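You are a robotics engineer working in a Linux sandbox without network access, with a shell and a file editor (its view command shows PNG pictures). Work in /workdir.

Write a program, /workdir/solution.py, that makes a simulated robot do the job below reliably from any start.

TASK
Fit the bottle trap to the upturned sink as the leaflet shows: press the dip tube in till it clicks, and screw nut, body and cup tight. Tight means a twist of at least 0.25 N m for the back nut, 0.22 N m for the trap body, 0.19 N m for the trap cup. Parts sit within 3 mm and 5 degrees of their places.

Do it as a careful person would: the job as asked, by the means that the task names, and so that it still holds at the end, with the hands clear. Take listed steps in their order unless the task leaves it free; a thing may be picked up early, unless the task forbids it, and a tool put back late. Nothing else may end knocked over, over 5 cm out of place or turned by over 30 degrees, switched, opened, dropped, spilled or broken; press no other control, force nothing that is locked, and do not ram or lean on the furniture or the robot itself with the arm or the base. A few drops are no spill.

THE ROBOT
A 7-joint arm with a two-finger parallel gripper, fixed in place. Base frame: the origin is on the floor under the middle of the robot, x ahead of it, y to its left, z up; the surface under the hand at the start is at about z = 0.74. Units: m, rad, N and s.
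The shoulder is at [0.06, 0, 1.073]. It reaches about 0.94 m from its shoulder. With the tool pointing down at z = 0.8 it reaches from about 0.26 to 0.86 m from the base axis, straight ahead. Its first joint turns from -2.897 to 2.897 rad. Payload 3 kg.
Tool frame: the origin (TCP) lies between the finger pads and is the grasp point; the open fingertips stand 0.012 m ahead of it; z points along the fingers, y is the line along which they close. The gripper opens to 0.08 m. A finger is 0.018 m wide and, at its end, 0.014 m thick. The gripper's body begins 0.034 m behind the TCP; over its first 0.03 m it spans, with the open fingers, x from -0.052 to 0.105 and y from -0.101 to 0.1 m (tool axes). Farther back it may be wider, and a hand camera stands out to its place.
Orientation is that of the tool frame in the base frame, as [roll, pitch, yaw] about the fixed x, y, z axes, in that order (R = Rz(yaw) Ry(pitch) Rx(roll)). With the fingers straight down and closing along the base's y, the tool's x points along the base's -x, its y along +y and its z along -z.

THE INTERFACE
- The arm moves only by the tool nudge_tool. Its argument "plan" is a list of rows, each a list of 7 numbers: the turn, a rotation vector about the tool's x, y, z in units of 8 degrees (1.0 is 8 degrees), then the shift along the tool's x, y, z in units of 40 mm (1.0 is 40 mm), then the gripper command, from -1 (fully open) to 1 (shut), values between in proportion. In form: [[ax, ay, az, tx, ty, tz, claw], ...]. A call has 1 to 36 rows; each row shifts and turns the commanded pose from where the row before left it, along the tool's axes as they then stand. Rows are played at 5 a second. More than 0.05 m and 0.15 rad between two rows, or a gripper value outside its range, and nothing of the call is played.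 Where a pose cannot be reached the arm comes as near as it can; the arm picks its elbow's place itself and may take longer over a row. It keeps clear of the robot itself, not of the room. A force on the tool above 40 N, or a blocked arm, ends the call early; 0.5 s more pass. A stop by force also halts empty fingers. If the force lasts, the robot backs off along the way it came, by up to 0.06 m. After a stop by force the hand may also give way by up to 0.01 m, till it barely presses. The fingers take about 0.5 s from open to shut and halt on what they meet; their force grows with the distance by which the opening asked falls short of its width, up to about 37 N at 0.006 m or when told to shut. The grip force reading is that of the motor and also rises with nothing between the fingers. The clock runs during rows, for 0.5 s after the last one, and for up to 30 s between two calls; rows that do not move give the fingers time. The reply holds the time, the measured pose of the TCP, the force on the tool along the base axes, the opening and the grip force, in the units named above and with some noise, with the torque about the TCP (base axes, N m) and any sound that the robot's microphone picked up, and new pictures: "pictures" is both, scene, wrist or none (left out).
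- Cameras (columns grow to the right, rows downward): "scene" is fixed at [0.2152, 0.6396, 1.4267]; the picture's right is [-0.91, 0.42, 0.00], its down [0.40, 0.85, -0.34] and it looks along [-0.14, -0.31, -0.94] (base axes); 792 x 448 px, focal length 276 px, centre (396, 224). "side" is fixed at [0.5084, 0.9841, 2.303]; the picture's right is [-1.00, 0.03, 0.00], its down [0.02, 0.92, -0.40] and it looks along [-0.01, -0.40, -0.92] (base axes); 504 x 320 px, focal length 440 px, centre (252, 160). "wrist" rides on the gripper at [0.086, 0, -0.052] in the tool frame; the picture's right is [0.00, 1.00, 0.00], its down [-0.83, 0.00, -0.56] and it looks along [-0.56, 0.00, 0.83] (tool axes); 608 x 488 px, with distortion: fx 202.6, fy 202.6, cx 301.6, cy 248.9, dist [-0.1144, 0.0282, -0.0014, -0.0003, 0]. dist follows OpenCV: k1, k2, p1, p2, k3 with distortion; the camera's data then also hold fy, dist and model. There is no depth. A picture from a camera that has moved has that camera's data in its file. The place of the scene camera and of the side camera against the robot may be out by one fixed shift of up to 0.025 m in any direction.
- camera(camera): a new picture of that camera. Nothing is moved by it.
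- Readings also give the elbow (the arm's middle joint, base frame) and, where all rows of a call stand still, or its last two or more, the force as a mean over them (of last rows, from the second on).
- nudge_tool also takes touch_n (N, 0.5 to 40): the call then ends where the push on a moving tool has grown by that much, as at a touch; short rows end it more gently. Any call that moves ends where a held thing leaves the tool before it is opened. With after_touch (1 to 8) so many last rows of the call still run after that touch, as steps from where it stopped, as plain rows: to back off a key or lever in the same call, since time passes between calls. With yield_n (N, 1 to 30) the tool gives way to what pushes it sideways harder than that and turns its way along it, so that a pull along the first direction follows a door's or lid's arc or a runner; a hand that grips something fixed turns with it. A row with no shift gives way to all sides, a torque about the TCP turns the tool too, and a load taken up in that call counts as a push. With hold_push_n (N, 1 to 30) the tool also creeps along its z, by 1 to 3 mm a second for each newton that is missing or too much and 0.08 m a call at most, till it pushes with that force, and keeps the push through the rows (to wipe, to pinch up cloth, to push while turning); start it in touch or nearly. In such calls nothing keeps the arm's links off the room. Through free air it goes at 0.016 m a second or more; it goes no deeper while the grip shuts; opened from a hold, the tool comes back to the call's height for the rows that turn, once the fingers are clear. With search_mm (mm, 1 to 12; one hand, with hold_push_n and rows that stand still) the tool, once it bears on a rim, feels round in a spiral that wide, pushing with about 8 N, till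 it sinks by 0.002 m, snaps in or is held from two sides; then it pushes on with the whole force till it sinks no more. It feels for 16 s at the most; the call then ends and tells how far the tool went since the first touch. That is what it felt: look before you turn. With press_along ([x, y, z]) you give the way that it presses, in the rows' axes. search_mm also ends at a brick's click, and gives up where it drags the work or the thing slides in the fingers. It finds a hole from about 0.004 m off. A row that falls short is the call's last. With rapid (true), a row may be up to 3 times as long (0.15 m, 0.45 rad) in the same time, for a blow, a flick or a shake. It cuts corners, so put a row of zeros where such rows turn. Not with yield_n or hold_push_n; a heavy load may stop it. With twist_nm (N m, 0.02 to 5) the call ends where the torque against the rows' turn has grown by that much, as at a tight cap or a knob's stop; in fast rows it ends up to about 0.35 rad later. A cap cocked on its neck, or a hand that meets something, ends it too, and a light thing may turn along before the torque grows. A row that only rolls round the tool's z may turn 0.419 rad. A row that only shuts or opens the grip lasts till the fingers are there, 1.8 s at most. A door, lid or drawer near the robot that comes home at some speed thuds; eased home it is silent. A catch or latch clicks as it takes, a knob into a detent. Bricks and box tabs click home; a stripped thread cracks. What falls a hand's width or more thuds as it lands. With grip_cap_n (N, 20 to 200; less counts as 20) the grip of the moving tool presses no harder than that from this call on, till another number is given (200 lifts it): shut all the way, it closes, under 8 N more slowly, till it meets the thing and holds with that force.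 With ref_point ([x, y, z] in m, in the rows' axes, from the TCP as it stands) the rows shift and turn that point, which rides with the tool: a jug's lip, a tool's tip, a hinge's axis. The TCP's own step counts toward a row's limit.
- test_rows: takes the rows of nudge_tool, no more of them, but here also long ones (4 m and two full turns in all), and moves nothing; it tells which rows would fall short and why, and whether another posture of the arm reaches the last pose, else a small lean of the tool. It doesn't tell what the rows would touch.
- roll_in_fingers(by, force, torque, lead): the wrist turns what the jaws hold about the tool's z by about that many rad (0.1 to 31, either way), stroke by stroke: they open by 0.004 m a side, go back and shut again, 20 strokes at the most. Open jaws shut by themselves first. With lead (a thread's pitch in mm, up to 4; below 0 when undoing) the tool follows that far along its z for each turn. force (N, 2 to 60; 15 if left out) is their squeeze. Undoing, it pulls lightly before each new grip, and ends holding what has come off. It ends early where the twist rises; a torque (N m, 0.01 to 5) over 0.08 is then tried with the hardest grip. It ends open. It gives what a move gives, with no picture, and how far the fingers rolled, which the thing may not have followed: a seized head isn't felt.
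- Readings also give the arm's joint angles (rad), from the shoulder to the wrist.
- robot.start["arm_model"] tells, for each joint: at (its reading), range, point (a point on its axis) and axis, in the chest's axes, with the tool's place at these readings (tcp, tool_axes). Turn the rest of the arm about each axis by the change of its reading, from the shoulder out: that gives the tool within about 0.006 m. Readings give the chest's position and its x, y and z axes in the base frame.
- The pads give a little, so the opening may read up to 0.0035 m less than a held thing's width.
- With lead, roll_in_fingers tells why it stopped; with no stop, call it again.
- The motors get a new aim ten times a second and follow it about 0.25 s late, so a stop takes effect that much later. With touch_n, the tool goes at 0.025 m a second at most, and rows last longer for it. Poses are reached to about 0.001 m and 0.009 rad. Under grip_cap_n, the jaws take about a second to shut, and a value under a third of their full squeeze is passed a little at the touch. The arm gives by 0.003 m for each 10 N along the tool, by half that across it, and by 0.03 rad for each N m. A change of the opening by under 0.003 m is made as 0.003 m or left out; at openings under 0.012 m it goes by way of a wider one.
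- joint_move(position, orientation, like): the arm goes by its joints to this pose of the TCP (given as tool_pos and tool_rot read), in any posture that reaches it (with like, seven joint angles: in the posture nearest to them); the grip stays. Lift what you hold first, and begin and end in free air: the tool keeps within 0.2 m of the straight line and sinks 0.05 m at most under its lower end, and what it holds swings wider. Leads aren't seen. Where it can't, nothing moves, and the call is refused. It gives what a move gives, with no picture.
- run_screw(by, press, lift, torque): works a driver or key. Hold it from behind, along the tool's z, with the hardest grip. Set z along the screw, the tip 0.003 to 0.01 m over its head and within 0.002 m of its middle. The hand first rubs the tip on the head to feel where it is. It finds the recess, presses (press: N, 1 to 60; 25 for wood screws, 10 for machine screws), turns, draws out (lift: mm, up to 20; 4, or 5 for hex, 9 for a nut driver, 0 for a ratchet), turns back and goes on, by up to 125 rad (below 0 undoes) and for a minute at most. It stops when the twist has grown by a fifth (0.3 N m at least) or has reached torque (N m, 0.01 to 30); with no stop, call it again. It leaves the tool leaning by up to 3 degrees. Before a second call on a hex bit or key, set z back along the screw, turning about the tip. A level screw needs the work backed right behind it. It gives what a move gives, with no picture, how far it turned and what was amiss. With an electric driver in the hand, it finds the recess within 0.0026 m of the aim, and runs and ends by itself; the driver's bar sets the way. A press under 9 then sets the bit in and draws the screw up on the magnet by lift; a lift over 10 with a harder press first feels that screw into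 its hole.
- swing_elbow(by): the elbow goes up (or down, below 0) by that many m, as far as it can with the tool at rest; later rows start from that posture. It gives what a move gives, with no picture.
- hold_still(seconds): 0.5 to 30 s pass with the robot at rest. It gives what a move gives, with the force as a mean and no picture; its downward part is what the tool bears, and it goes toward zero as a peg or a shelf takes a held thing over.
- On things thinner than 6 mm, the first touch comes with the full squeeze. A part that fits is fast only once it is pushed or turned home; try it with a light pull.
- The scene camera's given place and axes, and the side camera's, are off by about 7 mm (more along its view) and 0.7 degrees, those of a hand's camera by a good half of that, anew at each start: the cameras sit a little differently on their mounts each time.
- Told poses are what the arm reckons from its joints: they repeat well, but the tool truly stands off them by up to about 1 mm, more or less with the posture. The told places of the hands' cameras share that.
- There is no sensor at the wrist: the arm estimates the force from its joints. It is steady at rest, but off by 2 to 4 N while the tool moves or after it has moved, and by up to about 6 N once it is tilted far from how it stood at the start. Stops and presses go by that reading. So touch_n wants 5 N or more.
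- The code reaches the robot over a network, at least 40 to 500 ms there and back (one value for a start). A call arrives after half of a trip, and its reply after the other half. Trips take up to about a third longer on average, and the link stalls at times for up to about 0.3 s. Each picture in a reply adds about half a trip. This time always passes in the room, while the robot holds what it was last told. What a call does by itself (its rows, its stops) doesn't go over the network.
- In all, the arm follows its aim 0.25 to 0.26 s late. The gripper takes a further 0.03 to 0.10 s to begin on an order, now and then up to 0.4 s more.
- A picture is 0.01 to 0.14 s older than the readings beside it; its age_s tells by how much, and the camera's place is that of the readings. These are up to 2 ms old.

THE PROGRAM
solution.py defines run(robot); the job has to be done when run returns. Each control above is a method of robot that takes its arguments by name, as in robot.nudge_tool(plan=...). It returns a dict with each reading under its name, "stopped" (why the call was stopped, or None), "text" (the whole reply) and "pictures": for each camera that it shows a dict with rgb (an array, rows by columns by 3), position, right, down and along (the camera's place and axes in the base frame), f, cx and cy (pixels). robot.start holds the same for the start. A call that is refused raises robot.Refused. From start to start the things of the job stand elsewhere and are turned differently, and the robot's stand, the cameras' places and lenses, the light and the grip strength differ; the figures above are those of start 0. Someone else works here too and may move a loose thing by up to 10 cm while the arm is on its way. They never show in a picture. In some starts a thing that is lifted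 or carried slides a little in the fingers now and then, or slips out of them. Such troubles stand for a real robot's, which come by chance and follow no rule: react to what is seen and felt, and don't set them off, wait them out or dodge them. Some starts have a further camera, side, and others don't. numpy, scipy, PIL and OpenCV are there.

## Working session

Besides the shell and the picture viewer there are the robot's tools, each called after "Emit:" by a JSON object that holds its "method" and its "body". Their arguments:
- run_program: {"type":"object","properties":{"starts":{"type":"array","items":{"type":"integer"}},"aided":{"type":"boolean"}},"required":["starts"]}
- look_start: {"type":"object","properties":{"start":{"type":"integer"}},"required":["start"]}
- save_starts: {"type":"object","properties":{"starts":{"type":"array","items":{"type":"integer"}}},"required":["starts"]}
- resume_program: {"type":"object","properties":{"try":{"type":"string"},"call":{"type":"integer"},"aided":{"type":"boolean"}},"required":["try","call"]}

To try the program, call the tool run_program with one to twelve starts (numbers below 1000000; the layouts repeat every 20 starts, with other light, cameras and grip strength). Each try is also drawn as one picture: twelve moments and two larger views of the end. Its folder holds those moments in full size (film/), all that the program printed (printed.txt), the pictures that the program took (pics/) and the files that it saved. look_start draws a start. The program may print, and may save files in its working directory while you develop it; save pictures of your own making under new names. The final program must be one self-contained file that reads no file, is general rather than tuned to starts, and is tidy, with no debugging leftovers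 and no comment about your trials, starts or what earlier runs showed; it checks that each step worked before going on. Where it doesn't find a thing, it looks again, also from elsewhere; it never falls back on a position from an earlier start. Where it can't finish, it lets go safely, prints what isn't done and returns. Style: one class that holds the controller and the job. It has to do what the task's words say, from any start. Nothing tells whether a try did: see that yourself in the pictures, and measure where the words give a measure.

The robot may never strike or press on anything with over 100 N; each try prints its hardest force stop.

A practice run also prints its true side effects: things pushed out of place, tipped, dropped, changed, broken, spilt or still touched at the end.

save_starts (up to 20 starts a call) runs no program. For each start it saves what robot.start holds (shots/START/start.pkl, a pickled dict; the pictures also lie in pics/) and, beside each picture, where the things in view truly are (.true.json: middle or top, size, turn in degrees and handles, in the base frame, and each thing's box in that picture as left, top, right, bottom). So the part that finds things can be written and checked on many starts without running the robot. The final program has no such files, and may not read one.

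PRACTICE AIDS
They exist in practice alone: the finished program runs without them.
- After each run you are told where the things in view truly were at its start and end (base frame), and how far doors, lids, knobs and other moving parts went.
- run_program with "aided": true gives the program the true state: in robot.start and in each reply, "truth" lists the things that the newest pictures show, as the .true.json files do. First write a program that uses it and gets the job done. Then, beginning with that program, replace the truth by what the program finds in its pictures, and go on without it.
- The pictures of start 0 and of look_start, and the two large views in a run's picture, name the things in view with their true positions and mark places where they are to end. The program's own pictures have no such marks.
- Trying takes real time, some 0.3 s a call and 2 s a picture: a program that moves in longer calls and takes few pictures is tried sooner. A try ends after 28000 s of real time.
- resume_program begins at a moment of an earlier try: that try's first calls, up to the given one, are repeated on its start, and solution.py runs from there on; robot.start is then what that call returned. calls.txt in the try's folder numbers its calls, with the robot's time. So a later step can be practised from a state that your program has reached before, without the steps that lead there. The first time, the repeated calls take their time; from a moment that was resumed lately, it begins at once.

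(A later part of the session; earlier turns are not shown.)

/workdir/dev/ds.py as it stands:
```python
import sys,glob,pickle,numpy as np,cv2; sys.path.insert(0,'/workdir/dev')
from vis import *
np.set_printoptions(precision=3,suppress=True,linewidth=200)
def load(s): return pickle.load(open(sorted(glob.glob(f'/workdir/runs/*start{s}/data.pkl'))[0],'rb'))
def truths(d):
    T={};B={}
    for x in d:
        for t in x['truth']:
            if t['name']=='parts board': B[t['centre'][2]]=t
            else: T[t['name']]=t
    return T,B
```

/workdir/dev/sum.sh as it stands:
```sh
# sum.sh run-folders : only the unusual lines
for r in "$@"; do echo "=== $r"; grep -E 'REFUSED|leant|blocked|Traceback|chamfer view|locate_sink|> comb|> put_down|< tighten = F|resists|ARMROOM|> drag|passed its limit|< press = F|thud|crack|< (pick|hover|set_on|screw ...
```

```bash
cd /workdir; grep -n -A4 '^class TrapFitter' /tmp/final.py; head -3 src/20_init.py; tail -3 src/10_head.py
```

```text
309:class TrapFitter:
310-    """The controller (pictures, arm and hand) and the job."""
311-
312-    def __init__(self, robot):
313-        self.robot = robot

class TrapFitter:
    """The controller (pictures, arm and hand) and the job."""
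          for radius, count in ((0, 1), (0.9, 6), (1.8, 10), (2.7, 12)) for k in range(count)]
TUBE_FLIP = pose(98 * MM * Z, turn(np.pi * Y))
PALM = np.concatenate([block(low, high, spacing=14 * MM).skin for low, high in PALM_BLOCKS])
```

```bash
cd /workdir; echo >> src/10_head.py; cat src/*.py > /tmp/final.py; grep -n -B4 -A1 '^class TrapFitter' /tmp/final.py; sh dev/mk.sh; rm -rf dev/src_w12a; cp -r src dev/src_w12a
```

```text
306-TUBE_FLIP = pose(98 * MM * Z, turn(np.pi * Y))
307-PALM = np.concatenate([block(low, high, spacing=14 * MM).skin for low, high in PALM_BLOCKS])
308-
309-
310:class TrapFitter:
311-    """The controller (pictures, arm and hand) and the job."""
```

Emit:
{"method": "run_program", "body": {"starts": [40,41,42,43,44,45,46,47,48,49], "aided": false}}

```text
start 40: the program ran to its end; ended at 916 s after 419 calls; force stops 0; side effects: none; picture: runs/052_start40/film.png
truly, at the start (base frame, m): upturned steel sink middle [0.502, 0.364, 0.807], turned 26.0 degrees; rubber seal middle [0.338, 0.563, 0.762], turned -45.0 degrees; plastic washer middle [0.26, 0.641, 0.762], turned -45.0 degrees; stepped gasket middle [0.224, 0.548, 0.757], turned 44.0 degrees; back nut middle [0.408, 0.692, 0.756], turned -62.0 degrees; trap body middle [0.739, 0.215, 0.777], turned 6.0 degrees; dip tube middle [0.897, 0.195, 0.761], turned -46.0 degrees; trap cup middle [0.812, 0.074, 0.778], turned 148.0 degrees; parts board middle [0.288, 0.591, 0.75], turned -45.0 degrees; leaflet middle [0.703, 0.607, 0.873], turned -41.0 degrees
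truly, at the end (base frame, m): upturned steel sink middle [0.504, 0.365, 0.807], turned 26.0 degrees; rubber seal middle [0.504, 0.365, 0.83], turned 33.0 degrees; back nut middle [0.504, 0.365, 0.844], turned 52.0 degrees; trap body middle [0.501, 0.351, 0.909], turned -100.0 degrees; dip tube middle [0.504, 0.365, 0.936], turned -45.0 degrees; trap cup middle [0.504, 0.365, 0.969], turned 24.0 degrees
seal: fitted
washer: fitted
nut: fitted
gasket: fitted
body: fitted
tube: fitted
cup: fitted
calls 419 pics 79 clock 916.1 real 1354

start 41: the program ran to its end; ended at 2403 s after 928 calls; force stops 3, the hardest at 189 N; side effects: tr tube on the floor; picture: runs/052_start41/film.png
truly, at the start (base frame, m): upturned steel sink middle [0.382, 0.369, 0.807], turned 142.0 degrees; rubber seal middle [0.246, 0.601, 0.762], turned -46.0 degrees; plastic washer middle [0.17, 0.681, 0.762], turned -46.0 degrees; stepped gasket middle [0.12, 0.592, 0.757], turned -108.0 degrees; back nut middle [0.168, 0.794, 0.756], turned 81.0 degrees; trap body middle [0.844, 0.218, 0.771], turned 3.0 degrees; dip tube middle [0.575, 0.177, 0.765], turned 63.0 degrees; trap cup middle [0.695, 0.176, 0.778], turned 64.0 degrees; parts board middle [0.632, 0.189, 0.761], turned -44.0 degrees
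truly, at the end (base frame, m): upturned steel sink middle [0.382, 0.373, 0.807], turned 141.0 degrees; rubber seal middle [0.382, 0.373, 0.83], turned -128.0 degrees; back nut middle [0.382, 0.373, 0.844], turned 125.0 degrees; trap body middle [0.385, 0.36, 0.909], turned -77.0 degrees; trap cup middle [0.695, 0.176, 0.778], turned 64.0 degrees; parts board middle [0.214, 0.649, 0.75], turned -45.0 degrees; leaflet middle [0.622, 0.621, 0.873], turned -43.0 degrees
seal: fitted
washer: fitted
nut: fitted
gasket: stopped in row 3: the force on the tool passed its limit at 40 N (the readings are from after the stop); the commanded pose is now the measured one
gasket: fitted
body: fitted
tube: the held thing left the tool; the commanded pose is now the measured one
tube: the fingers missed the tube
tube: the force on the tool passed its limit at 189 N (the readings are from after the stop); the commanded pose is now the measured one
tube: there is no free way
tube: the fingers missed the tube
tube: stopped in row 1: the force on the tool passed its limit at 40 N (the readings are from after the stop); the commanded pose is now the measured one
tube: the fingers missed the tube
tube: the fingers missed the tube
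tube: the tube is not where it was
tube: the tube is not where it was
Stopped: the tube could not be fitted. Not done: tube, cup.
calls 928 pics 302 clock 2402.5 real 2477

start 42: the program ran to its end; ended at 1584 s after 747 calls; force stops 0; side effects: none; picture: runs/052_start42/film.png
truly, at the start (base frame, m): upturned steel sink middle [0.371, 0.442, 0.807], turned -45.0 degrees; rubber seal middle [0.149, 0.628, 0.762], turned -51.0 degrees; plastic washer middle [0.08, 0.713, 0.762], turned -51.0 degrees; stepped gasket middle [0.205, 0.706, 0.757], turned 142.0 degrees; back nut middle [0.245, 0.611, 0.759], turned 132.0 degrees; trap body middle [0.517, 0.331, 0.772], turned -142.0 degrees; dip tube middle [0.542, 0.235, 0.764], turned -159.0 degrees; trap cup middle [0.728, 0.204, 0.778], turned -89.0 degrees; parts board middle [0.598, 0.216, 0.761], turned -45.0 degrees
truly, at the end (base frame, m): upturned steel sink middle [0.371, 0.443, 0.807], turned -44.0 degrees; rubber seal middle [0.371, 0.442, 0.83], turned -110.0 degrees; plastic washer middle [0.371, 0.442, 0.835], turned -26.0 degrees; back nut middle [0.371, 0.443, 0.844], turned -86.0 degrees; trap body middle [0.364, 0.431, 0.909], turned -120.0 degrees; trap cup middle [0.371, 0.443, 0.969], turned 150.0 degrees
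seal: fitted
washer: fitted
nut: fitted
gasket: fitted
body: stopped in row 6: the held thing left the tool; the commanded pose is now the measured one
body: stopped in row 6: the held thing left the tool; the commanded pose is now the measured one
body: fitted
tube: the arm was blocked (arm near the robot's body); the commanded pose is now the measured one
tube: the held thing left the tool; the commanded pose is now the measured one
tube: the fingers missed the tube
tube: fitted
cup: fitted
calls 747 pics 203 clock 1583.8 real 1965

start 43: the program ran to its end; ended at 855 s after 407 calls; force stops 0; side effects: none; picture: runs/052_start43/film.png
truly, at the start (base frame, m): upturned steel sink middle [0.513, 0.371, 0.807], turned -41.0 degrees; rubber seal middle [0.326, 0.552, 0.762], turned -51.0 degrees; plastic washer middle [0.257, 0.638, 0.762], turned -51.0 degrees; stepped gasket middle [0.189, 0.577, 0.757], turned -38.0 degrees; back nut middle [0.312, 0.438, 0.757], turned 35.0 degrees; trap body middle [0.936, 0.147, 0.77], turned -64.0 degrees; dip tube middle [0.647, 0.189, 0.765], turned -42.0 degrees; trap cup middle [0.821, 0.216, 0.778], turned -11.0 degrees; parts board middle [0.733, 0.164, 0.761], turned -45.0 degrees
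truly, at the end (base frame, m): upturned steel sink middle [0.514, 0.372, 0.807], turned -41.0 degrees; rubber seal middle [0.514, 0.371, 0.83], turned -135.0 degrees; plastic washer middle [0.513, 0.371, 0.835], turned -148.0 degrees; back nut middle [0.514, 0.372, 0.844], turned -106.0 degrees; trap body middle [0.511, 0.358, 0.909], turned -100.0 degrees; trap cup middle [0.514, 0.372, 0.969], turned -150.0 degrees
seal: fitted
washer: stopped in row 2: the held thing left the tool; the commanded pose is now the measured one
washer: fitted
nut: fitted
gasket: fitted
body: fitted
tube: fitted
cup: fitted
calls 407 pics 82 clock 855.4 real 1345

start 44: the program ran to its end; ended at 1013 s after 479 calls; force stops 1, the hardest at 40 N; side effects: none; picture: runs/052_start44/film.png
truly, at the start (base frame, m): upturned steel sink middle [0.347, 0.353, 0.807], turned 55.0 degrees; rubber seal middle [0.149, 0.583, 0.762], turned -55.0 degrees; plastic washer middle [0.086, 0.674, 0.762], turned -55.0 degrees; stepped gasket middle [0.122, 0.733, 0.757], turned 123.0 degrees; back nut middle [0.236, 0.702, 0.756], turned -76.0 degrees; trap body middle [0.501, 0.156, 0.777], turned -10.0 degrees; dip tube middle [0.613, 0.233, 0.765], turned -11.0 degrees; trap cup middle [0.692, 0.185, 0.778], turned -53.0 degrees; parts board middle [0.105, 0.62, 0.75], turned -55.0 degrees
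truly, at the end (base frame, m): upturned steel sink middle [0.349, 0.355, 0.807], turned 55.0 degrees; rubber seal middle [0.349, 0.355, 0.83], turned -137.0 degrees; back nut middle [0.349, 0.355, 0.844], turned -85.0 degrees; trap body middle [0.352, 0.341, 0.909], turned -80.0 degrees; dip tube middle [0.349, 0.355, 0.936], turned 6.0 degrees; trap cup middle [0.349, 0.355, 0.969], turned -164.0 degrees
seal: fitted
washer: fitted
nut: fitted
gasket: stopped in row 5: the force on the tool passed its limit at 40 N (the readings are from after the stop); the commanded pose is now the measured one
gasket: fitted
body: fitted
tube: fitted
cup: fitted
calls 479 pics 87 clock 1013.0 real 1574

start 45: the program ran to its end; ended at 969 s after 421 calls; force stops 0; side effects: none; picture: runs/052_start45/film.png
truly, at the start (base frame, m): upturned steel sink middle [0.455, 0.368, 0.807], turned 126.0 degrees; rubber seal middle [0.288, 0.592, 0.762], turned -44.0 degrees; plastic washer middle [0.209, 0.669, 0.762], turned -44.0 degrees; stepped gasket middle [0.162, 0.593, 0.757], turned -137.0 degrees; back nut middle [0.228, 0.788, 0.759], turned -104.0 degrees; trap body middle [0.644, 0.18, 0.777], turned 86.0 degrees; dip tube middle [0.696, 0.302, 0.765], turned -40.0 degrees; trap cup middle [0.77, 0.211, 0.778], turned -175.0 degrees; parts board middle [0.238, 0.62, 0.75], turned -44.0 degrees
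truly, at the end (base frame, m): upturned steel sink middle [0.456, 0.37, 0.807], turned 128.0 degrees; rubber seal middle [0.456, 0.369, 0.83], turned -122.0 degrees; plastic washer middle [0.455, 0.369, 0.835], turned -41.0 degrees; back nut middle [0.456, 0.37, 0.844], turned -146.0 degrees; trap body middle [0.454, 0.356, 0.909], turned -100.0 degrees; trap cup middle [0.456, 0.37, 0.969], turned 43.0 degrees
seal: fitted
washer: fitted
nut: fitted
gasket: fitted
body: fitted
tube: fitted
cup: fitted
calls 421 pics 79 clock 968.9 real 1421

start 46: the program ran to its end; ended at 1089 s after 580 calls; force stops 0; side effects: none; picture: runs/052_start46/film.png
truly, at the start (base frame, m): upturned steel sink middle [0.495, 0.426, 0.807], turned 37.0 degrees; rubber seal middle [0.325, 0.63, 0.762], turned -48.0 degrees; plastic washer middle [0.251, 0.712, 0.762], turned -48.0 degrees; stepped gasket middle [0.168, 0.699, 0.757], turned 120.0 degrees; back nut middle [0.221, 0.783, 0.759], turned 131.0 degrees; trap body middle [0.648, 0.167, 0.777], turned -5.0 degrees; dip tube middle [0.885, 0.264, 0.765], turned 37.0 degrees; trap cup middle [0.774, 0.134, 0.778], turned 129.0 degrees; parts board middle [0.751, 0.189, 0.761], turned -34.0 degrees
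truly, at the end (base frame, m): upturned steel sink middle [0.493, 0.426, 0.807], turned 38.0 degrees; rubber seal middle [0.493, 0.426, 0.83], turned -135.0 degrees; plastic washer middle [0.492, 0.425, 0.835], turned -47.0 degrees; back nut middle [0.493, 0.426, 0.844], turned -163.0 degrees; trap body middle [0.491, 0.412, 0.909], turned -99.0 degrees; trap cup middle [0.493, 0.426, 0.97], turned 8.0 degrees
seal: fitted
washer: fitted
nut: the held thing left the tool; the commanded pose is now the measured one
nut: fitted
gasket: fitted
body: stopped in row 5: the held thing left the tool; the commanded pose is now the measured one
body: the body does not find its way
body: fitted
tube: fitted
cup: fitted
calls 580 pics 95 clock 1088.9 real 1727

start 47: the program ran to its end; ended at 1141 s after 467 calls; force stops 0; side effects: none; picture: runs/052_start47/film.png
truly, at the start (base frame, m): upturned steel sink middle [0.298, 0.383, 0.807], turned -46.0 degrees; rubber seal middle [0.165, 0.65, 0.762], turned -49.0 degrees; plastic washer middle [0.093, 0.734, 0.762], turned -49.0 degrees; stepped gasket middle [0.154, 0.834, 0.757], turned -139.0 degrees; back nut middle [0.26, 0.758, 0.755], turned 59.0 degrees; trap body middle [0.537, 0.299, 0.777], turned -77.0 degrees; dip tube middle [0.774, 0.214, 0.764], turned -161.0 degrees; trap cup middle [0.687, 0.189, 0.778], turned -137.0 degrees; parts board middle [0.605, 0.214, 0.761], turned -42.0 degrees
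truly, at the end (base frame, m): upturned steel sink middle [0.298, 0.384, 0.807], turned -46.0 degrees; rubber seal middle [0.297, 0.384, 0.83], turned -128.0 degrees; plastic washer middle [0.297, 0.384, 0.835], turned -29.0 degrees; back nut middle [0.298, 0.384, 0.844], turned -20.0 degrees; trap body middle [0.3, 0.371, 0.909], turned -81.0 degrees; trap cup middle [0.298, 0.384, 0.969], turned 105.0 degrees
seal: fitted
washer: fitted
nut: fitted
gasket: fitted
body: fitted
tube: fitted
cup: fitted
calls 467 pics 88 clock 1141.2 real 1600

start 48: the program ran to its end; ended at 698 s after 359 calls; force stops 1, the hardest at 40 N; side effects: none; picture: runs/052_start48/film.png
truly, at the start (base frame, m): upturned steel sink middle [0.473, 0.375, 0.807], turned -44.0 degrees; rubber seal middle [0.3, 0.54, 0.762], turned -47.0 degrees; plastic washer middle [0.226, 0.621, 0.762], turned -47.0 degrees; stepped gasket middle [0.183, 0.512, 0.757], turned 4.0 degrees; back nut middle [0.376, 0.654, 0.758], turned 138.0 degrees; trap body middle [0.643, 0.257, 0.771], turned 77.0 degrees; dip tube middle [0.636, 0.115, 0.765], turned 91.0 degrees; trap cup middle [0.75, 0.106, 0.778], turned 148.0 degrees; parts board middle [0.252, 0.57, 0.75], turned -47.0 degrees
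truly, at the end (base frame, m): upturned steel sink middle [0.473, 0.375, 0.807], turned -44.0 degrees; rubber seal middle [0.473, 0.375, 0.83], turned -92.0 degrees; plastic washer middle [0.472, 0.374, 0.835], turned -27.0 degrees; stepped gasket middle [0.183, 0.512, 0.757], turned 4.0 degrees; back nut middle [0.506, 0.528, 0.749], turned -19.0 degrees; trap body middle [0.643, 0.257, 0.771], turned 77.0 degrees; dip tube middle [0.636, 0.115, 0.765], turned 91.0 degrees; trap cup middle [0.75, 0.106, 0.778], turned 148.0 degrees; leaflet middle [0.698, 0.546, 0.873], turned -41.0 degrees; parts board middle [0.252, 0.57, 0.75], turned -47.0 degrees
seal: the held thing left the tool; the commanded pose is now the measured one
seal: the held thing left the tool; the commanded pose is now the measured one
seal: stopped in row 1: the force on the tool passed its limit at 40 N (the readings are from after the stop); the commanded pose is now the measured one
seal: the held thing left the tool; the commanded pose is now the measured one
seal: fitted
washer: fitted
nut: the held thing left the tool; the commanded pose is now the measured one
nut: the nut cannot be reached where it lies
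nut: the nut cannot be reached where it lies
nut: the nut cannot be reached where it lies
nut: the nut cannot be reached where it lies
nut: the nut cannot be reached where it lies
nut: the nut cannot be reached where it lies
nut: the nut cannot be reached where it lies
nut: the nut cannot be reached where it lies
nut: the nut cannot be reached where it lies
Stopped: the nut could not be fitted. Not done: nut, gasket, body, tube, cup.
calls 359 pics 137 clock 698.2 real 737

start 49: the program ran to its end; ended at 902 s after 453 calls; force stops 0; side effects: none; picture: runs/052_start49/film.png
truly, at the start (base frame, m): upturned steel sink middle [0.394, 0.44, 0.807], turned -47.0 degrees; rubber seal middle [0.201, 0.597, 0.762], turned -51.0 degrees; plastic washer middle [0.132, 0.683, 0.762], turned -51.0 degrees; stepped gasket middle [0.182, 0.734, 0.757], turned 54.0 degrees; back nut middle [0.302, 0.634, 0.759], turned -71.0 degrees; trap body middle [0.513, 0.237, 0.775], turned -9.0 degrees; dip tube middle [0.648, 0.248, 0.765], turned 106.0 degrees; trap cup middle [0.767, 0.205, 0.778], turned -17.0 degrees; parts board middle [0.155, 0.63, 0.75], turned -51.0 degrees
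truly, at the end (base frame, m): upturned steel sink middle [0.395, 0.439, 0.807], turned -49.0 degrees; rubber seal middle [0.395, 0.439, 0.83], turned -116.0 degrees; back nut middle [0.395, 0.439, 0.844], turned -87.0 degrees; trap body middle [0.381, 0.44, 0.909], turned 178.0 degrees; trap cup middle [0.395, 0.439, 0.969], turned -138.0 degrees; leaflet middle [0.578, 0.657, 0.873], turned -43.0 degrees
seal: fitted
washer: fitted
nut: fitted
gasket: fitted
body: fitted
tube: fitted
cup: fitted
calls 453 pics 85 clock 901.8 real 1332
```

```bash
cd /workdir; sh dev/sum.sh runs/052_start41; grep -v '\] *\. ' runs/052_start41/log.txt | awk '/> install tube/{f=1} f' | cut -c1-200 | head -120
```

```text
=== runs/052_start41
[201 485s]        . nudge 7 {'hold_push_n': 12} p [383.4 369.8 894.3] e [0. 0. 0.] F [ 0.5 -0.1 -1.5] tz -0.08 op 24.1 q 0.81 0.13 0.04 2.43 -0.01 0.59 0.09  stopped in r
[201 485s]      < press = RAISED RuntimeError('stopped in row 3: the force on the tool passed its limit at 40 N (the readings are from after the stop); the commanded pose
[201 485s]    < seat_gasket = RAISED RuntimeError('stopped in row 3: the force on the tool passed its limit at 40 N (the readings are from after the stop); the commanded 
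[238 568s]      > put_down
[337 811s]        . joint 0  p [604.5 -25.1 875.3] e [0. 0. 0.] F [ 1.5 -2.1  0. ] tz -0.11 op 0.0 q -0.17 0.29 0.13 2.27 -0.20 0.55 -2.59  heard: thud | stopped: the hel
[337 811s]      < measure_chamfer = RAISED RuntimeError('the held thing left the tool; the commanded pose is now the measured one')  (6s)
[338 812s]      . nudge 1  p [604.7 -24.4 875. ] e [ 0.2  0.7 -0.3] F [ 2.8  0.1 -1.2] tz -0.10 op 40.0 q -0.17 0.29 0.13 2.27 -0.20 0.55 -2.59  heard: thud, thud thud, t
[415 1013s]      < pick = RAISED RuntimeError('the fingers missed the tube')  (13s)
[427 1037s]          REFUSED joint_move it found no way there; nothing moved
[429 1050s]          REFUSED joint_move it found no way there; nothing moved
[431 1053s]          REFUSED joint_move it found no way there; nothing moved
[433 1055s]          REFUSED joint_move it found no way there; nothing moved
[464 1137s]        . joint 0  p [457.3 253.  912.7] e [0. 0. 0.] F [ 0.3 -1.7 -2.9] tz -0.17 op 56.0 q 0.31 0.07 0.04 2.53 -1.75 -0.05 1.20  stopped: the force on the too
[464 1137s]      < locate = RAISED RuntimeError('the force on the tool passed its limit at 189 N (the readings are from after the stop); the commanded pose is now the mea
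[464 1137s]    < fetch = RAISED RuntimeError('the force on the tool passed its limit at 189 N (the readings are from after the stop); the commanded pose is now the measur
[466 1140s]    > locate_sink
[471 1151s]    < locate_sink = None  (7s)
[624 1555s]      < pick = RAISED RuntimeError('the fingers missed the tube')  (14s)
[718 1809s]        . nudge 1  p [136.4 518.2 767.1] e [0. 0. 0.] F [ 0.  -0.2 -1.3] tz -0.23 op 4.1 q 1.53 0.59 -0.01 2.08 -0.60 0.81 -0.29  stopped in row 1: the force o
[718 1809s]      < pick = RAISED RuntimeError('stopped in row 1: the force on the tool passed its limit at 40 N (the readings are from after the stop); the commanded pose
[718 1809s]    < fetch = RAISED RuntimeError('stopped in row 1: the force on the tool passed its limit at 40 N (the readings are from after the stop); the commanded pose 
[720 1813s]    > locate_sink
[724 1821s]    < locate_sink = None  (6s)
[811 2057s]      < pick = RAISED RuntimeError('the fingers missed the tube')  (10s)
[892 2266s]      < pick = RAISED RuntimeError('the fingers missed the tube')  (8s)
[911 2342s]      < pick = RAISED RuntimeError('the tube is not where it was')  (20s)
[924 2396s]      < pick = RAISED RuntimeError('the tube is not where it was')  (17s)
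lowers: 133.500 x1, 98.000 x1, 103.000 x1, 132.000 x1, 127.000 x2,
[323 775s]  > install tube
[323 775s]    > fetch tube
[323 775s]      > locate tube
[323 775s]        > look_closely tube [576.  177.8 764.8]
[327 786s]          < match tube = [0.699,[533.9 201.9 763.2]]  (1s)
[327 786s]        < look_closely = [0.688,[533.9 201.9 763.2]]  (8s)
[327 786s]      < locate = None tube at [577.9 180.4 764.6] tilt 90.0 (8s)
[327 786s]      < plan_grasp tube = plan(cost 3.1 slant 73 h 90 op 35 skew 0)  (0s)
[327 786s]      < plan_grasp tube = plan(cost 4.0 slant 63 h 91 op 42 skew 0)  (2s)
[327 786s]      > pick tube plan(cost 3.1 slant 73 h 90 op 35 skew 0)
[336 805s]        < check_load view = None tube at [578.6 180.1 804.2] tilt 89.8 load [82.8 -0.1 33.7] axis [-95.6   0.3 -29.2] (0s)
[336 805s]      < pick = None  (15s)
[336 805s]      > measure_chamfer
[337 811s]      < measure_chamfer = RAISED RuntimeError('the held thing left the tool; the commanded pose is now the measured one')  (6s)
[337 811s]    < fetch = RAISED RuntimeError('the held thing left the tool; the commanded pose is now the measured one')  (33s)
[337 811s]    > let_go
[339 814s]    < let_go = None  (2s)
[339 814s]    > fetch tube
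[339 814s]      > locate tube
[339 814s]        > look_closely tube [637.9 -41.4 762.9]
[343 824s]          < match tube = [0.015,[ 592.4 -103.2  757.4]]  (1s)
[343 824s]        < look_closely = [0.015,[ 592.4 -103.2  757.4]]  (8s)
[347 832s]        < match tube = [0.280,[460.2  35.8 753.5]]  (1s)
[347 832s]        < match tube = [0.328,[656.6 179.1 758.5]]  (1s)
[347 832s]        < match tube = [0.237,[546.5  87.4 754.2]]  (1s)
[347 832s]        < match tube = [0.449,[377.7 -47.3 757.7]]  (1s)
[347 832s]        < match tube = [0.267,[ 405.9 -144.2  762.4]]  (1s)
[347 832s]        < match tube = [0.250,[ 825.8 -259.   750.6]]  (1s)
[347 832s]        < match tube = [0.171,[ 594.8 -250.4  753.4]]  (1s)
[347 832s]        < match tube = [0.292,[ 531.3 -191.3  745.7]]  (1s)
[347 832s]        < match tube = [0.207,[ 456.5 -123.5  742.5]]  (1s)
[347 832s]        < match tube = [0.249,[ 781.5 -294.8  755.6]]  (1s)
[347 832s]        < match tube = [0.218,[ 527.3 -109.2  745.5]]  (1s)
[347 832s]        < match tube = [0.313,[ 396.5 -194.4  751.7]]  (1s)
[347 832s]        > look_closely tube [410.6 -83.4 754.5]
[351 849s]          < match tube = [0.248,[ 425.9 -106.8  740.4]]  (1s)
[351 849s]        < look_closely = [0.248,[ 425.9 -106.8  740.4]]  (11s)
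[351 849s]        > look_closely tube [690.3 147.1 773.9]
[355 858s]          < match tube = [0.240,[664.8 171.9 763.9]]  (1s)
[355 858s]        < look_closely = [0.240,[664.8 171.9 763.9]]  (7s)
[355 858s]        > look_closely tube [ 438.  -220.4  751.2]
[359 868s]          < match tube = [0.286,[ 388.4 -225.7  747.5]]  (1s)
[359 868s]        < look_closely = [0.276,[ 388.7 -225.6  745.7]]  (7s)
[363 877s]        < match tube = [0.327,[662.1 184.3 760.9]]  (1s)
[363 877s]        < match tube = [0.135,[666.8 189.8 767.9]]  (1s)
[363 877s]        < match tube = [0.223,[678.3 174.5 758.6]]  (1s)
[363 877s]        < match tube = [0.194,[639.6 354.  763. ]]  (1s)
[363 877s]        < match tube = [0.198,[624.5 197.7 761.3]]  (1s)
[363 877s]        < match tube = [0.201,[565.  135.7 761.1]]  (1s)
[363 877s]        < match tube = [0.179,[542.7  94.3 753.3]]  (1s)
[363 877s]        < match tube = [0.318,[490.3  -6.6 749.3]]  (1s)
[363 877s]        < match tube = [0.304,[512.  254.2 772.8]]  (1s)
[363 877s]        < match tube = [0.312,[414.8  -4.2 752.2]]  (1s)
[363 877s]        < match tube = [0.236,[348.1 131.2 744.2]]  (1s)
[363 877s]        < match tube = [0.123,[451.8 251.3 755.2]]  (1s)
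[363 877s]        > look_closely tube [698.4 161.9 784.9]
[367 894s]          < match tube = [0.166,[666.5 173.1 762.4]]  (1s)
[367 894s]        < look_closely = [0.166,[666.5 173.1 762.4]]  (11s)
[367 894s]        > look_closely tube [529.2 -22.4 774.7]
[371 903s]          < match tube = [0.114,[482.2  -5.  737.3]]  (1s)
[371 903s]        < look_closely = [0.114,[482.2  -5.  737.3]]  (7s)
[371 903s]        > look_closely tube [459.8 -23.5 751.8]
[375 912s]          < match tube = [0.262,[415.6  -0.4 749.7]]  (1s)
[375 912s]        < look_closely = [0.262,[415.6  -0.4 749.7]]  (7s)
[381 925s]        < match tube = [0.305,[ 56.3 424.9 746.4]]  (1s)
[381 925s]        < match tube = [0.237,[306.3 691.9 763.1]]  (1s)
[381 925s]        < match tube = [0.286,[-72.5 569.5 762.8]]  (1s)
[381 925s]        < match tube = [0.208,[120.3 619.6 764.8]]  (1s)
[381 925s]        < match tube = [0.325,[-18.4 510.4 753.6]]  (1s)
[381 925s]        < match tube = [0.340,[139.7 649.1 760.9]]  (2s)
[381 925s]        < match tube = [0.336,[214.  570.4 765. ]]  (1s)
[381 925s]        < match tube = [0.304,[195.3 553.1 763.8]]  (1s)
[381 925s]        < match tube = [0.238,[265.3 727.2 763. ]]  (1s)
[381 925s]        < match tube = [0.312,[123.1 517.3 749.8]]  (1s)
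[381 925s]        < match tube = [0.335,[123.3 516.8 748.6]]  (1s)
[381 925s]        < match tube = [0.335,[123.3 516.8 748.6]]  (1s)
[381 925s]        > look_closely tube [175.  683.  762.3]
[385 943s]          < match tube = [0.315,[142.7 652.2 762.7]]  (1s)
[385 943s]        < look_closely = [0.319,[142.5 652.2 762.8]]  (11s)
[385 943s]        > look_closely tube [249.  604.6 762.6]
[389 951s]          < match tube = [0.301,[218.7 573.1 761. ]]  (1s)
[389 951s]        < look_closely = [0.292,[218.7 573.1 761. ]]  (7s)
[389 951s]        > look_closely tube [157.4 481.6 750.1]
[393 960s]          < match tube = [0.246,[ 99.7 542.3 752.6]]  (1s)
[393 960s]        < look_closely = [0.246,[ 99.7 542.3 752.6]]  (7s)
[399 972s]        < match tube = [0.493,[156.1 202.2 753.4]]  (1s)
[399 972s]        < match tube = [0.094,[643.6 245.  762.3]]  (1s)
[399 972s]        < match tube = [0.493,[190.7 441.5 760. ]]  (1s)
[399 972s]        < match tube = [0.352,[172.5 443.4 758.3]]  (1s)
[399 972s]        < match tube = [0.510,[228.7 130.1 759.2]]  (1s)
[399 972s]        > look_closely tube [263.5 164.5 757.1]
[401 981s]          < match tube = [0.056,[309.8 124.  749.6]]  (0s)
[401 981s]        < look_closely = [0.056,[309.8 124.  749.6]]  (5s)
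[401 981s]        > look_closely tube [155.9 473.6 772.7]
[406 994s]          < match tube = [0.338,[124.1 516.3 757.2]]  (1s)
[406 994s]        < look_closely = [0.328,[124.1 516.8 755.6]]  (9s)
[406 994s]        > look_closely tube [190.2 237.4 751.9]
[406 994s]          < match tube = [0.000,[166.2 262.4 752.6]]  (0s)
[406 994s]        < look_closely = [0.000,[166.2 262.4 752.6]]  (0s)
[406 994s]      < locate = None tube at [157.  480.9 753.6] tilt 84.1 (162s)
[406 994s]      < plan_grasp tube = plan(cost 2.5 slant 63 h 92 op 42 skew 0)  (1s)
[406 994s]      < plan_grasp tube = None  (1s)
[406 994s]      > pick tube plan(cost 2.5 slant 63 h 92 op 42 skew 0)
[415 1013s]      < pick = RAISED RuntimeError('the fingers missed the tube')  (13s)
[415 1013s]    < fetch = RAISED RuntimeError('the fingers missed the tube')  (175s)
[415 1013s]    > let_go
[417 1017s]    < let_go = None  (2s)
[417 1017s]    > fetch tube
[417 1017s]      > locate tube
[417 1017s]        > look_closely tube [157.1 482.  753.6]
[421 1024s]          < match tube = [0.336,[100.1 516.4 774.3]]  (1s)
[423 1029s]        < look_closely = [0.251,[ 99.8 516.5 775.2]]  (10s)
[427 1037s]        < match tube = [0.257,[ 15.2 338.7 749.6]]  (1s)
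[427 1037s]        < match tube = [0.242,[-57.4 369.6 753.9]]  (1s)
[427 1037s]        < match tube = [0.240,[199.4 278.7 735.7]]  (1s)
[427 1037s]        < match tube = [0.339,[143.9 337.7 752.1]]  (1s)
[427 1037s]        < match tube = [0.072,[215.  607.7 763.7]]  (1s)
[427 1037s]        < match tube = [0.262,[134.6 523.1 755.1]]  (1s)
[427 1037s]        < match tube = [0.269,[277.4 621.8 758.3]]  (1s)
[427 1037s]        < match tube = [0.161,[-82.6 443.7 762. ]]  (1s)
```

View /workdir/runs/052_start41/film.png

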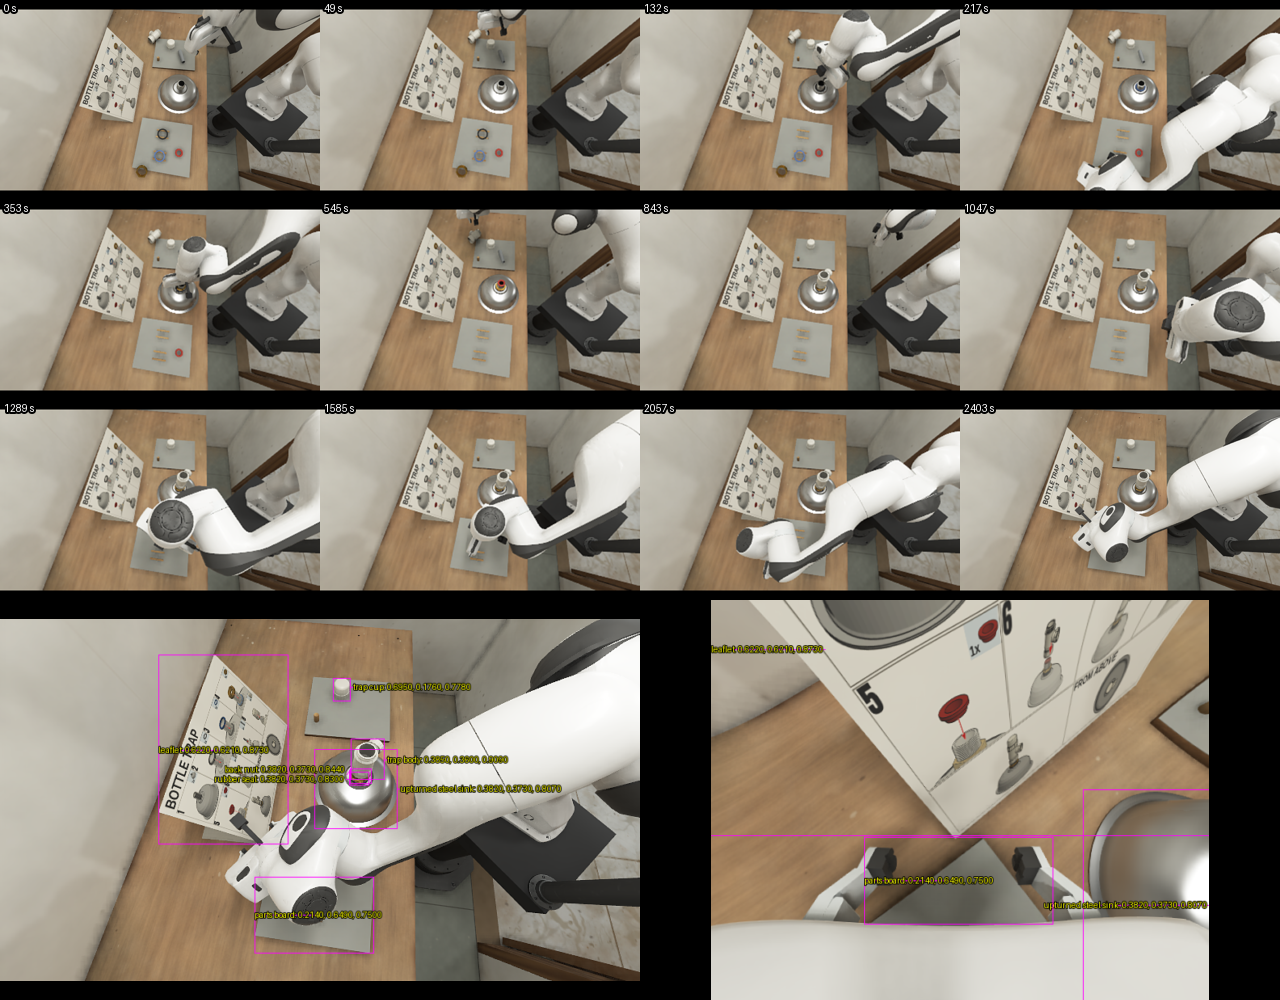

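```bash
cd /workdir; awk -F'[][ ]' '$2>=452 && $2<=466' runs/052_start41/log.txt | grep -v '< match' | cut -c1-260; echo; awk -F'[][ ]' '$2>=333 && $2<=339' runs/052_start41/log.txt | grep -v '< match' | cut -c1-260; echo; awk -F'[][ ]' '$2>=426 && $2<=437' runs/052_start41/log.txt | grep -v '< match' | cut -c1-260
```

```text
[452 1103s]          . nudge 1  p [472.9 200.5 903.1] e [-0.2 -0.3  0. ] F [ 2.2  0.6 -1. ] tz -0.17 op 56.0 q 0.52 0.01 -0.06 2.58 -0.15 0.48 0.89   
[453 1106s]          . joint 0  p [481.1 191.9 902.9] e [-0.3  0.1 -0.2] F [ 1.6 -0.3 -0.2] tz -0.08 op 56.0 q 0.46 0.02 -0.04 2.57 0.14 0.48 -0.79   
[454 1108s]          . joint 0  p [482.2 191.8 873.5] e [0.8 0.  0.1] F [0.6 0.4 1.3] tz -0.13 op 56.0 q 0.46 0.10 -0.03 2.57 0.17 0.39 -0.82   
[455 1109s]          . nudge 1 {'pictures': 'wrist'} p [482.  191.8 873.6] e [0.6 0.  0.2] F [0.6 0.3 1. ] tz -0.13 op 56.0 q 0.46 0.10 -0.03 2.57 0.17 0.39 -0.82   
[455 1109s]        < look_closely = [0.258,[449.9 164.9 750. ]]  (10s)
[455 1109s]        > look_closely tube [470.5   1.8 762.3]
[456 1112s]          . joint 0  p [466.5  -6.5 886.7] e [ 0.5  0.1 -0.4] F [ 1.2 -1.1 -0.7] tz 0.03 op 56.0 q 0.00 -0.07 -0.02 2.75 0.17 0.40 -0.87   
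[457 1113s]          . nudge 1 {'pictures': 'wrist'} p [466.5  -6.6 886.7] e [ 0.5 -0.  -0.4] F [ 1.4 -1.3 -0.6] tz 0.03 op 56.0 q 0.00 -0.07 -0.02 2.75 0.17 0.40 -0.87   
[458 1117s]          . joint 0  p [461.3   5.1 887.2] e [-0.1  0.2  0.1] F [ 0.1  1.2 -1.1] tz -0.09 op 56.0 q -0.13 -0.09 0.15 2.77 -0.14 0.38 0.84   
[459 1118s]          . nudge 1 {'pictures': 'wrist'} p [461.3   5.1 887.3] e [-0.1  0.2  0.2] F [-0.1  1.3 -1. ] tz -0.11 op 56.0 q -0.13 -0.09 0.15 2.77 -0.14 0.38 0.84   
[459 1118s]        < look_closely = [0.076,[459.6  13.5 755.8]]  (6s)
[459 1118s]        > look_closely tube [386.1  95.4 747.2]
[460 1123s]          . joint 0  p [355.  107.8 867.8] e [0.4 0.7 0.1] F [ 1.1 -1.9 -0.9] tz 0.04 op 56.0 q 0.47 0.09 0.26 2.67 2.27 -0.39 -1.14   
[461 1124s]          . nudge 1 {'pictures': 'wrist'} p [355.1 107.9 867.8] e [0.5 0.8 0.1] F [ 1.1 -1.7 -0.8] tz 0.06 op 56.0 q 0.47 0.09 0.26 2.67 2.28 -0.39 -1.15   
[462 1132s]          . joint 0  p [369.9  66.8 867.7] e [ 0.6  0.5 -0. ] F [ 3.4  0.2 -1.3] tz -0.03 op 56.0 q 0.04 0.08 -0.21 2.68 -2.27 -0.38 1.22   
[463 1133s]          . nudge 1 {'pictures': 'wrist'} p [369.8  66.9 867.6] e [ 0.5  0.6 -0.1] F [ 3.4  0.2 -1.5] tz 0.00 op 56.0 q 0.04 0.08 -0.21 2.68 -2.27 -0.38 1.22   
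[463 1133s]        < look_closely = [0.177,[336.  103.9 764.5]]  (9s)
[464 1137s]        . joint 0  p [457.3 253.  912.7] e [0. 0. 0.] F [ 0.3 -1.7 -2.9] tz -0.17 op 56.0 q 0.31 0.07 0.04 2.53 -1.75 -0.05 1.20  stopped: the force on the tool passed its limit at 189 N (the readings are from after the stop); the commanded pose is 
[464 1137s]      < locate = RAISED RuntimeError('the force on the tool passed its limit at 189 N (the readings are from after the stop); the commanded pose is now the measured one') unknown (91s)
[464 1137s]    < fetch = RAISED RuntimeError('the force on the tool passed its limit at 189 N (the readings are from after the stop); the commanded pose is now the measured one')  (91s)
[464 1137s]    > let_go
[465 1138s]      . nudge 1  p [457.8 252.6 913. ] e [ 0.5 -0.4  0.3] F [-0.4 -1.7 -2.7] tz -0.03 op 70.2 q 0.31 0.07 0.04 2.53 -1.75 -0.05 1.20   
[466 1140s]      . nudge 6  p [457.1 252.2 952.8] e [-0.2 -0.8  0.1] F [ 1.6  0.1 -2.3] tz -0.36 op 70.2 q 0.44 -0.10 -0.03 2.73 -0.85 -0.03 0.35   
[466 1140s]    < let_go = None  (2s)
[466 1140s]    > locate_sink

[333 801s]        . nudge 5 {'touch_n': 8} p [613.4 161.5 772.7] e [-0.3  0.5  0.1] F [ 2.8 -0.6 -1. ] tz -0.02 op 34.8 q 0.17 0.64 0.06 1.98 0.49 0.69 0.23   
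[334 802s]        . nudge 1  p [613.3 161.6 772.7] e [-0.4  0.6  0.1] F [ 2.7 -0.8 -1.2] tz -0.03 op 24.1 q 0.17 0.64 0.06 1.98 0.49 0.70 0.23   
[335 804s]        . nudge 6  p [613.8 160.9 812.3] e [ 0.1 -0.1 -0.2] F [ 2.4 -1.2 -1.5] tz -0.06 op 24.1 q 0.17 0.55 0.04 2.01 0.47 0.76 0.27   
[336 805s]        . nudge 1 {'pictures': 'wrist'} p [613.8 161.  812.1] e [ 0.1 -0.  -0.4] F [ 2.5 -1.3 -1.7] tz -0.05 op 24.1 q 0.17 0.55 0.04 2.01 0.47 0.76 0.27   
[336 805s]        < check_load view = None tube at [578.6 180.1 804.2] tilt 89.8 load [82.8 -0.1 33.7] axis [-95.6   0.3 -29.2] (0s)
[336 805s]      < pick = None  (15s)
[336 805s]      > measure_chamfer
[337 811s]        . joint 0  p [604.5 -25.1 875.3] e [0. 0. 0.] F [ 1.5 -2.1  0. ] tz -0.11 op 0.0 q -0.17 0.29 0.13 2.27 -0.20 0.55 -2.59  heard: thud | stopped: the held thing left the tool; the commanded pose is now the measured one thud
[337 811s]      < measure_chamfer = RAISED RuntimeError('the held thing left the tool; the commanded pose is now the measured one')  (6s)
[337 811s]    < fetch = RAISED RuntimeError('the held thing left the tool; the commanded pose is now the measured one')  (33s)
[337 811s]    > let_go
[338 812s]      . nudge 1  p [604.7 -24.4 875. ] e [ 0.2  0.7 -0.3] F [ 2.8  0.1 -1.2] tz -0.10 op 40.0 q -0.17 0.29 0.13 2.27 -0.20 0.55 -2.59  heard: thud, thud thud, thud
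[339 814s]      . nudge 6  p [604.8 -24.1 915.2] e [ 0.3  1.  -0.1] F [ 1.6 -0.6 -0.8] tz -0.14 op 40.0 q -0.18 0.20 0.15 2.26 -0.16 0.64 -2.62   
[339 814s]    < let_go = None  (2s)
[339 814s]    > fetch tube
[339 814s]      > locate tube
[339 814s]        > look_closely tube [637.9 -41.4 762.9]

[426 1036s]        . joint 0  p [127.6 459.4 968.2] e [ 0.3  0.5 -0. ] F [ 1.2 -0.5 -1.5] tz 0.04 op 56.0 q 1.42 -0.10 0.01 2.48 0.01 0.76 0.87   
[427 1037s]        . nudge 1 {'pictures': 'wrist'} p [127.5 459.3 968.2] e [ 0.2  0.4 -0. ] F [ 0.9 -0.9 -1.6] tz 0.04 op 56.0 q 1.42 -0.10 0.01 2.48 0.01 0.76 0.87   
[427 1037s]        > look_closely tube [177.4 310.  774.7]
[427 1037s]          REFUSED joint_move it found no way there; nothing moved
[428 1037s]          . joint 0  p [127.5 459.3 968.2] e [ 0.2  0.4 -0. ] F [ 0.9 -0.9 -1.6] tz 0.04 op 56.0 q 1.42 -0.10 0.01 2.48 0.01 0.76 0.87   
[429 1050s]          . joint 0  p [ 102.5  504.3 1014. ] e [-0.6  0.   0.1] F [ 1.7 -0.6 -4. ] tz -0.01 op 56.0 q 0.72 -0.23 0.90 2.57 1.38 0.20 -0.22   
[429 1050s]          REFUSED joint_move it found no way there; nothing moved
[430 1050s]          . joint 0  p [ 102.5  504.3 1014. ] e [-0.6  0.   0.1] F [ 1.7 -0.6 -4. ] tz -0.01 op 56.0 q 0.72 -0.23 0.90 2.57 1.38 0.20 -0.22   
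[431 1053s]          . joint 0  p [137.  428.5 963.9] e [-0.3 -0.3  0.3] F [ 2.5 -2.4 -0.6] tz 0.19 op 56.0 q 0.36 -0.31 1.35 2.62 2.06 -0.08 -0.74   
[431 1053s]          REFUSED joint_move it found no way there; nothing moved
[432 1053s]          . joint 0  p [137.  428.5 963.9] e [-0.3 -0.3  0.3] F [ 2.5 -2.4 -0.6] tz 0.19 op 56.0 q 0.36 -0.31 1.35 2.62 2.06 -0.08 -0.74   
[433 1055s]          . joint 0  p [141.3 363.7 925.5] e [ 0.3 -0.3  0.5] F [ 2.1  0.7 -1.4] tz 0.04 op 56.0 q 0.20 -0.33 1.59 2.67 2.26 -0.23 -0.85   
[433 1055s]          REFUSED joint_move it found no way there; nothing moved
[434 1055s]          . joint 0  p [141.3 363.7 925.5] e [ 0.3 -0.3  0.5] F [ 2.1  0.7 -1.4] tz 0.04 op 56.0 q 0.20 -0.33 1.59 2.67 2.26 -0.23 -0.85   
[435 1057s]          . nudge 3  p [125.3 286.7 885.7] e [-0.  -0.5 -0.4] F [ 2.2  0.  -1.4] tz 0.07 op 56.0 q -0.07 -0.28 1.95 2.71 2.47 -0.39 -0.96   
[436 1058s]          . nudge 1 {'pictures': 'wrist'} p [125.3 286.7 885.9] e [-0.  -0.5 -0.2] F [ 2.1 -0.2 -1.1] tz 0.09 op 56.0 q -0.07 -0.28 1.95 2.70 2.47 -0.39 -0.96   
[436 1058s]        < look_closely = [0.000,[167.6 341.6 747.5]]  (11s)
[436 1058s]        > look_closely tube [179.7 687.8 765.4]
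[437 1063s]          . joint 0  p [186.6 681.  889.8] e [-0.  -0.3 -0.4] F [-0.3 -1.  -1.9] tz 0.04 op 56.0 q 1.28 0.61 0.11 1.70 -0.01 0.75 -0.64   
```

```bash
cd /workdir; sed -n '460,466p' runs/052_start41/calls.txt | cut -c1-500; ls runs/052_start41 | grep -v -E '^(m|v|o)[0-9]' | head -30; cat dev/off.py
```

```text
460 1136.6 s joint_move
461 1137.9 s nudge_tool
462 1140.2 s nudge_tool
463 1141.6 s nudge_tool
464 1145.0 s joint_move
465 1146.8 s nudge_tool
466 1150.0 s joint_move
calls.txt
film
film.png
log.txt
pics
printed.txt
s_body_224.pkl
s_gasket_167.pkl
s_nut_83.pkl
s_seal_28.pkl
s_tube_323.pkl
s_washer_54.pkl
solution.py
import sys,glob,pickle,time; sys.path.insert(0,'/workdir/dev')
from ds import load,truths,grid
exec(''.join(open(f).read() for f in sorted(glob.glob('/workdir/src/[1-8]*.py'))))
np.set_printoptions(precision=2,suppress=True,linewidth=200)
NAMES={'sink':'upturned steel sink','seal':'rubber seal','washer':'plastic washer','nut':'back nut','gasket':'stepped gasket','body':'trap body','tube':'dip tube','cup':'trap cup','leaflet':'leaflet'}
_sh=build_shapes(); build_shapes=lambda:_sh
def camera_pose(p): return pose(p['position'],axes(p['along'],np.array(p['right'])))
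def setup(s):
    d=load(s); st=pickle.load(open(f'/workdir/shots/{s%20}/start.pkl','rb'))
    f=TrapFitter(SimpleNamespace(Refused=OSError,start=st))
    Ms=[np.linalg.inv(pose(x['p'],x['R']))@camera_pose(x['pic']) for x in d]
    f.told_mount=pose(np.median([m[:3,3] for m in Ms],0),turn(np.median([turn_of(m[:3,:3]) for m in Ms],0))); f.mount=f.told_mount.copy()
    V={}
    for x in d:
        v=f.develop(x['pic']); v.tool=pose(x['p'],x['R']); v.rgb=x['pic']['rgb']; v.truth={t['name']:t for t in x['truth']}; V.setdefault(x['tag'],[]).append(v)
    return f,V,d
def overlay(f,v,name,T,half=60,scale=3,hiders=(),gamma=0.75,draw=True):
    c=f.project(v,place(T,f.shapes[name].centre)); c=np.round(c)
    im=cv2.getRectSubPix(v.rgb[:,:,::-1].copy(),(2*half+1,2*half+1),(float(c[0]),float(c[1])))
    im=(255*(cv2.resize(im,None,fx=scale,fy=scale,interpolation=cv2.INTER_CUBIC)/255.)**gamma).astype('uint8')
    p,t,o,_=f.contour(v,name,T,hiders)
    for q,oo in zip((f.project(v,p)-c+half+0.5)*scale-0.5,o):
        if draw: cv2.circle(im,(int(q[0]*16),int(q[1]*16)),14,(0,255,0) if oo else (0,255,255),-1,cv2.LINE_AA,4)
    return im[::-1,::-1].copy()
def replay(run,n):
    """The controller's state and view at picture n of a run."""
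    d=glob.glob(f'/workdir/runs/{run:03d}_*')[0] if isinstance(run,int) else '/workdir/runs/'+run
    m=pickle.load(open(f'{d}/m{n:03d}.pkl','rb')); s=int(d.split('start')[-1])
    f=TrapFitter(SimpleNamespace(Refused=OSError,start=pickle.load(open(f'/workdir/shots/{s%20}/start.pkl','rb'))))
    vars(f).update(m['state']); f.reading=m['reading']; f.opening=0 if f.held else f.reading['opening']; f.span=GRIPS[f.held][0]*MM if f.held else None
    rgb=cv2.imread(f'{d}/v{n:03d}.jpg')[::-1,::-1,::-1].copy()
    ps=sorted(glob.glob(f'{d}/pics/*_wrist.png'),key=lambda p:int(p.split('/')[-1].split('_')[0])); first=int(sorted(glob.glob(f'{d}/m???.pkl'))[0][-7:-4])
    for p in ps[n-first:n-first+2]:
        exact=cv2.imread(p)[:,:,::-1].copy()
        if np.abs(exact.astype(int)-rgb).mean()<3.5: rgb=exact; break
    else: print('jpeg only',n)
    v=f.develop({**m['pic'],'rgb':rgb}); v.rgb=rgb; v.n=n; v.call=m['call']
    v.truth={t['name']:t for t in m['reading'].get('truth',[])}
    return f,v
def full(f,v,items,scale=2,gamma=0.75):
    im=(255*(cv2.resize(v.rgb[:,:,::-1].copy(),None,fx=scale,fy=scale,interpolation=cv2.INTER_CUBIC)/255.)**gamma).astype('uint8')
    for name,T,col in items:
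        p,t,o,_=f.contour(v,name,T,f.others(name,'leaflet',*BOARDS))
        for q in (f.project(v,p)+0.5)*scale-0.5: cv2.circle(im,(int(q[0]*16),int(q[1]*16)),14,col,-1,cv2.LINE_AA,4)
    return im[::-1,::-1].copy()
def crop(f,v,point,items,half=70,scale=5,gamma=0.75):
    c=np.round(f.project(v,point))
    im=cv2.getRectSubPix(v.rgb[:,:,::-1].copy(),(2*half+1,2*half+1),(float(c[0]),float(c[1])))
    im=(255*(cv2.resize(im,None,fx=scale,fy=scale,interpolation=cv2.INTER_CUBIC)/255.)**gamma).astype('uint8')
    for name,T,col in items:
        p,t,o,_=f.contour(v,name,T,f.others(name,'leaflet',*BOARDS))
        for q in (f.project(v,p)-c+half+0.5)*scale-0.5: cv2.circle(im,(int(q[0]*16),int(q[1]*16)),20,col,-1,cv2.LINE_AA,4)
    return im[::-1,::-1].copy()
```

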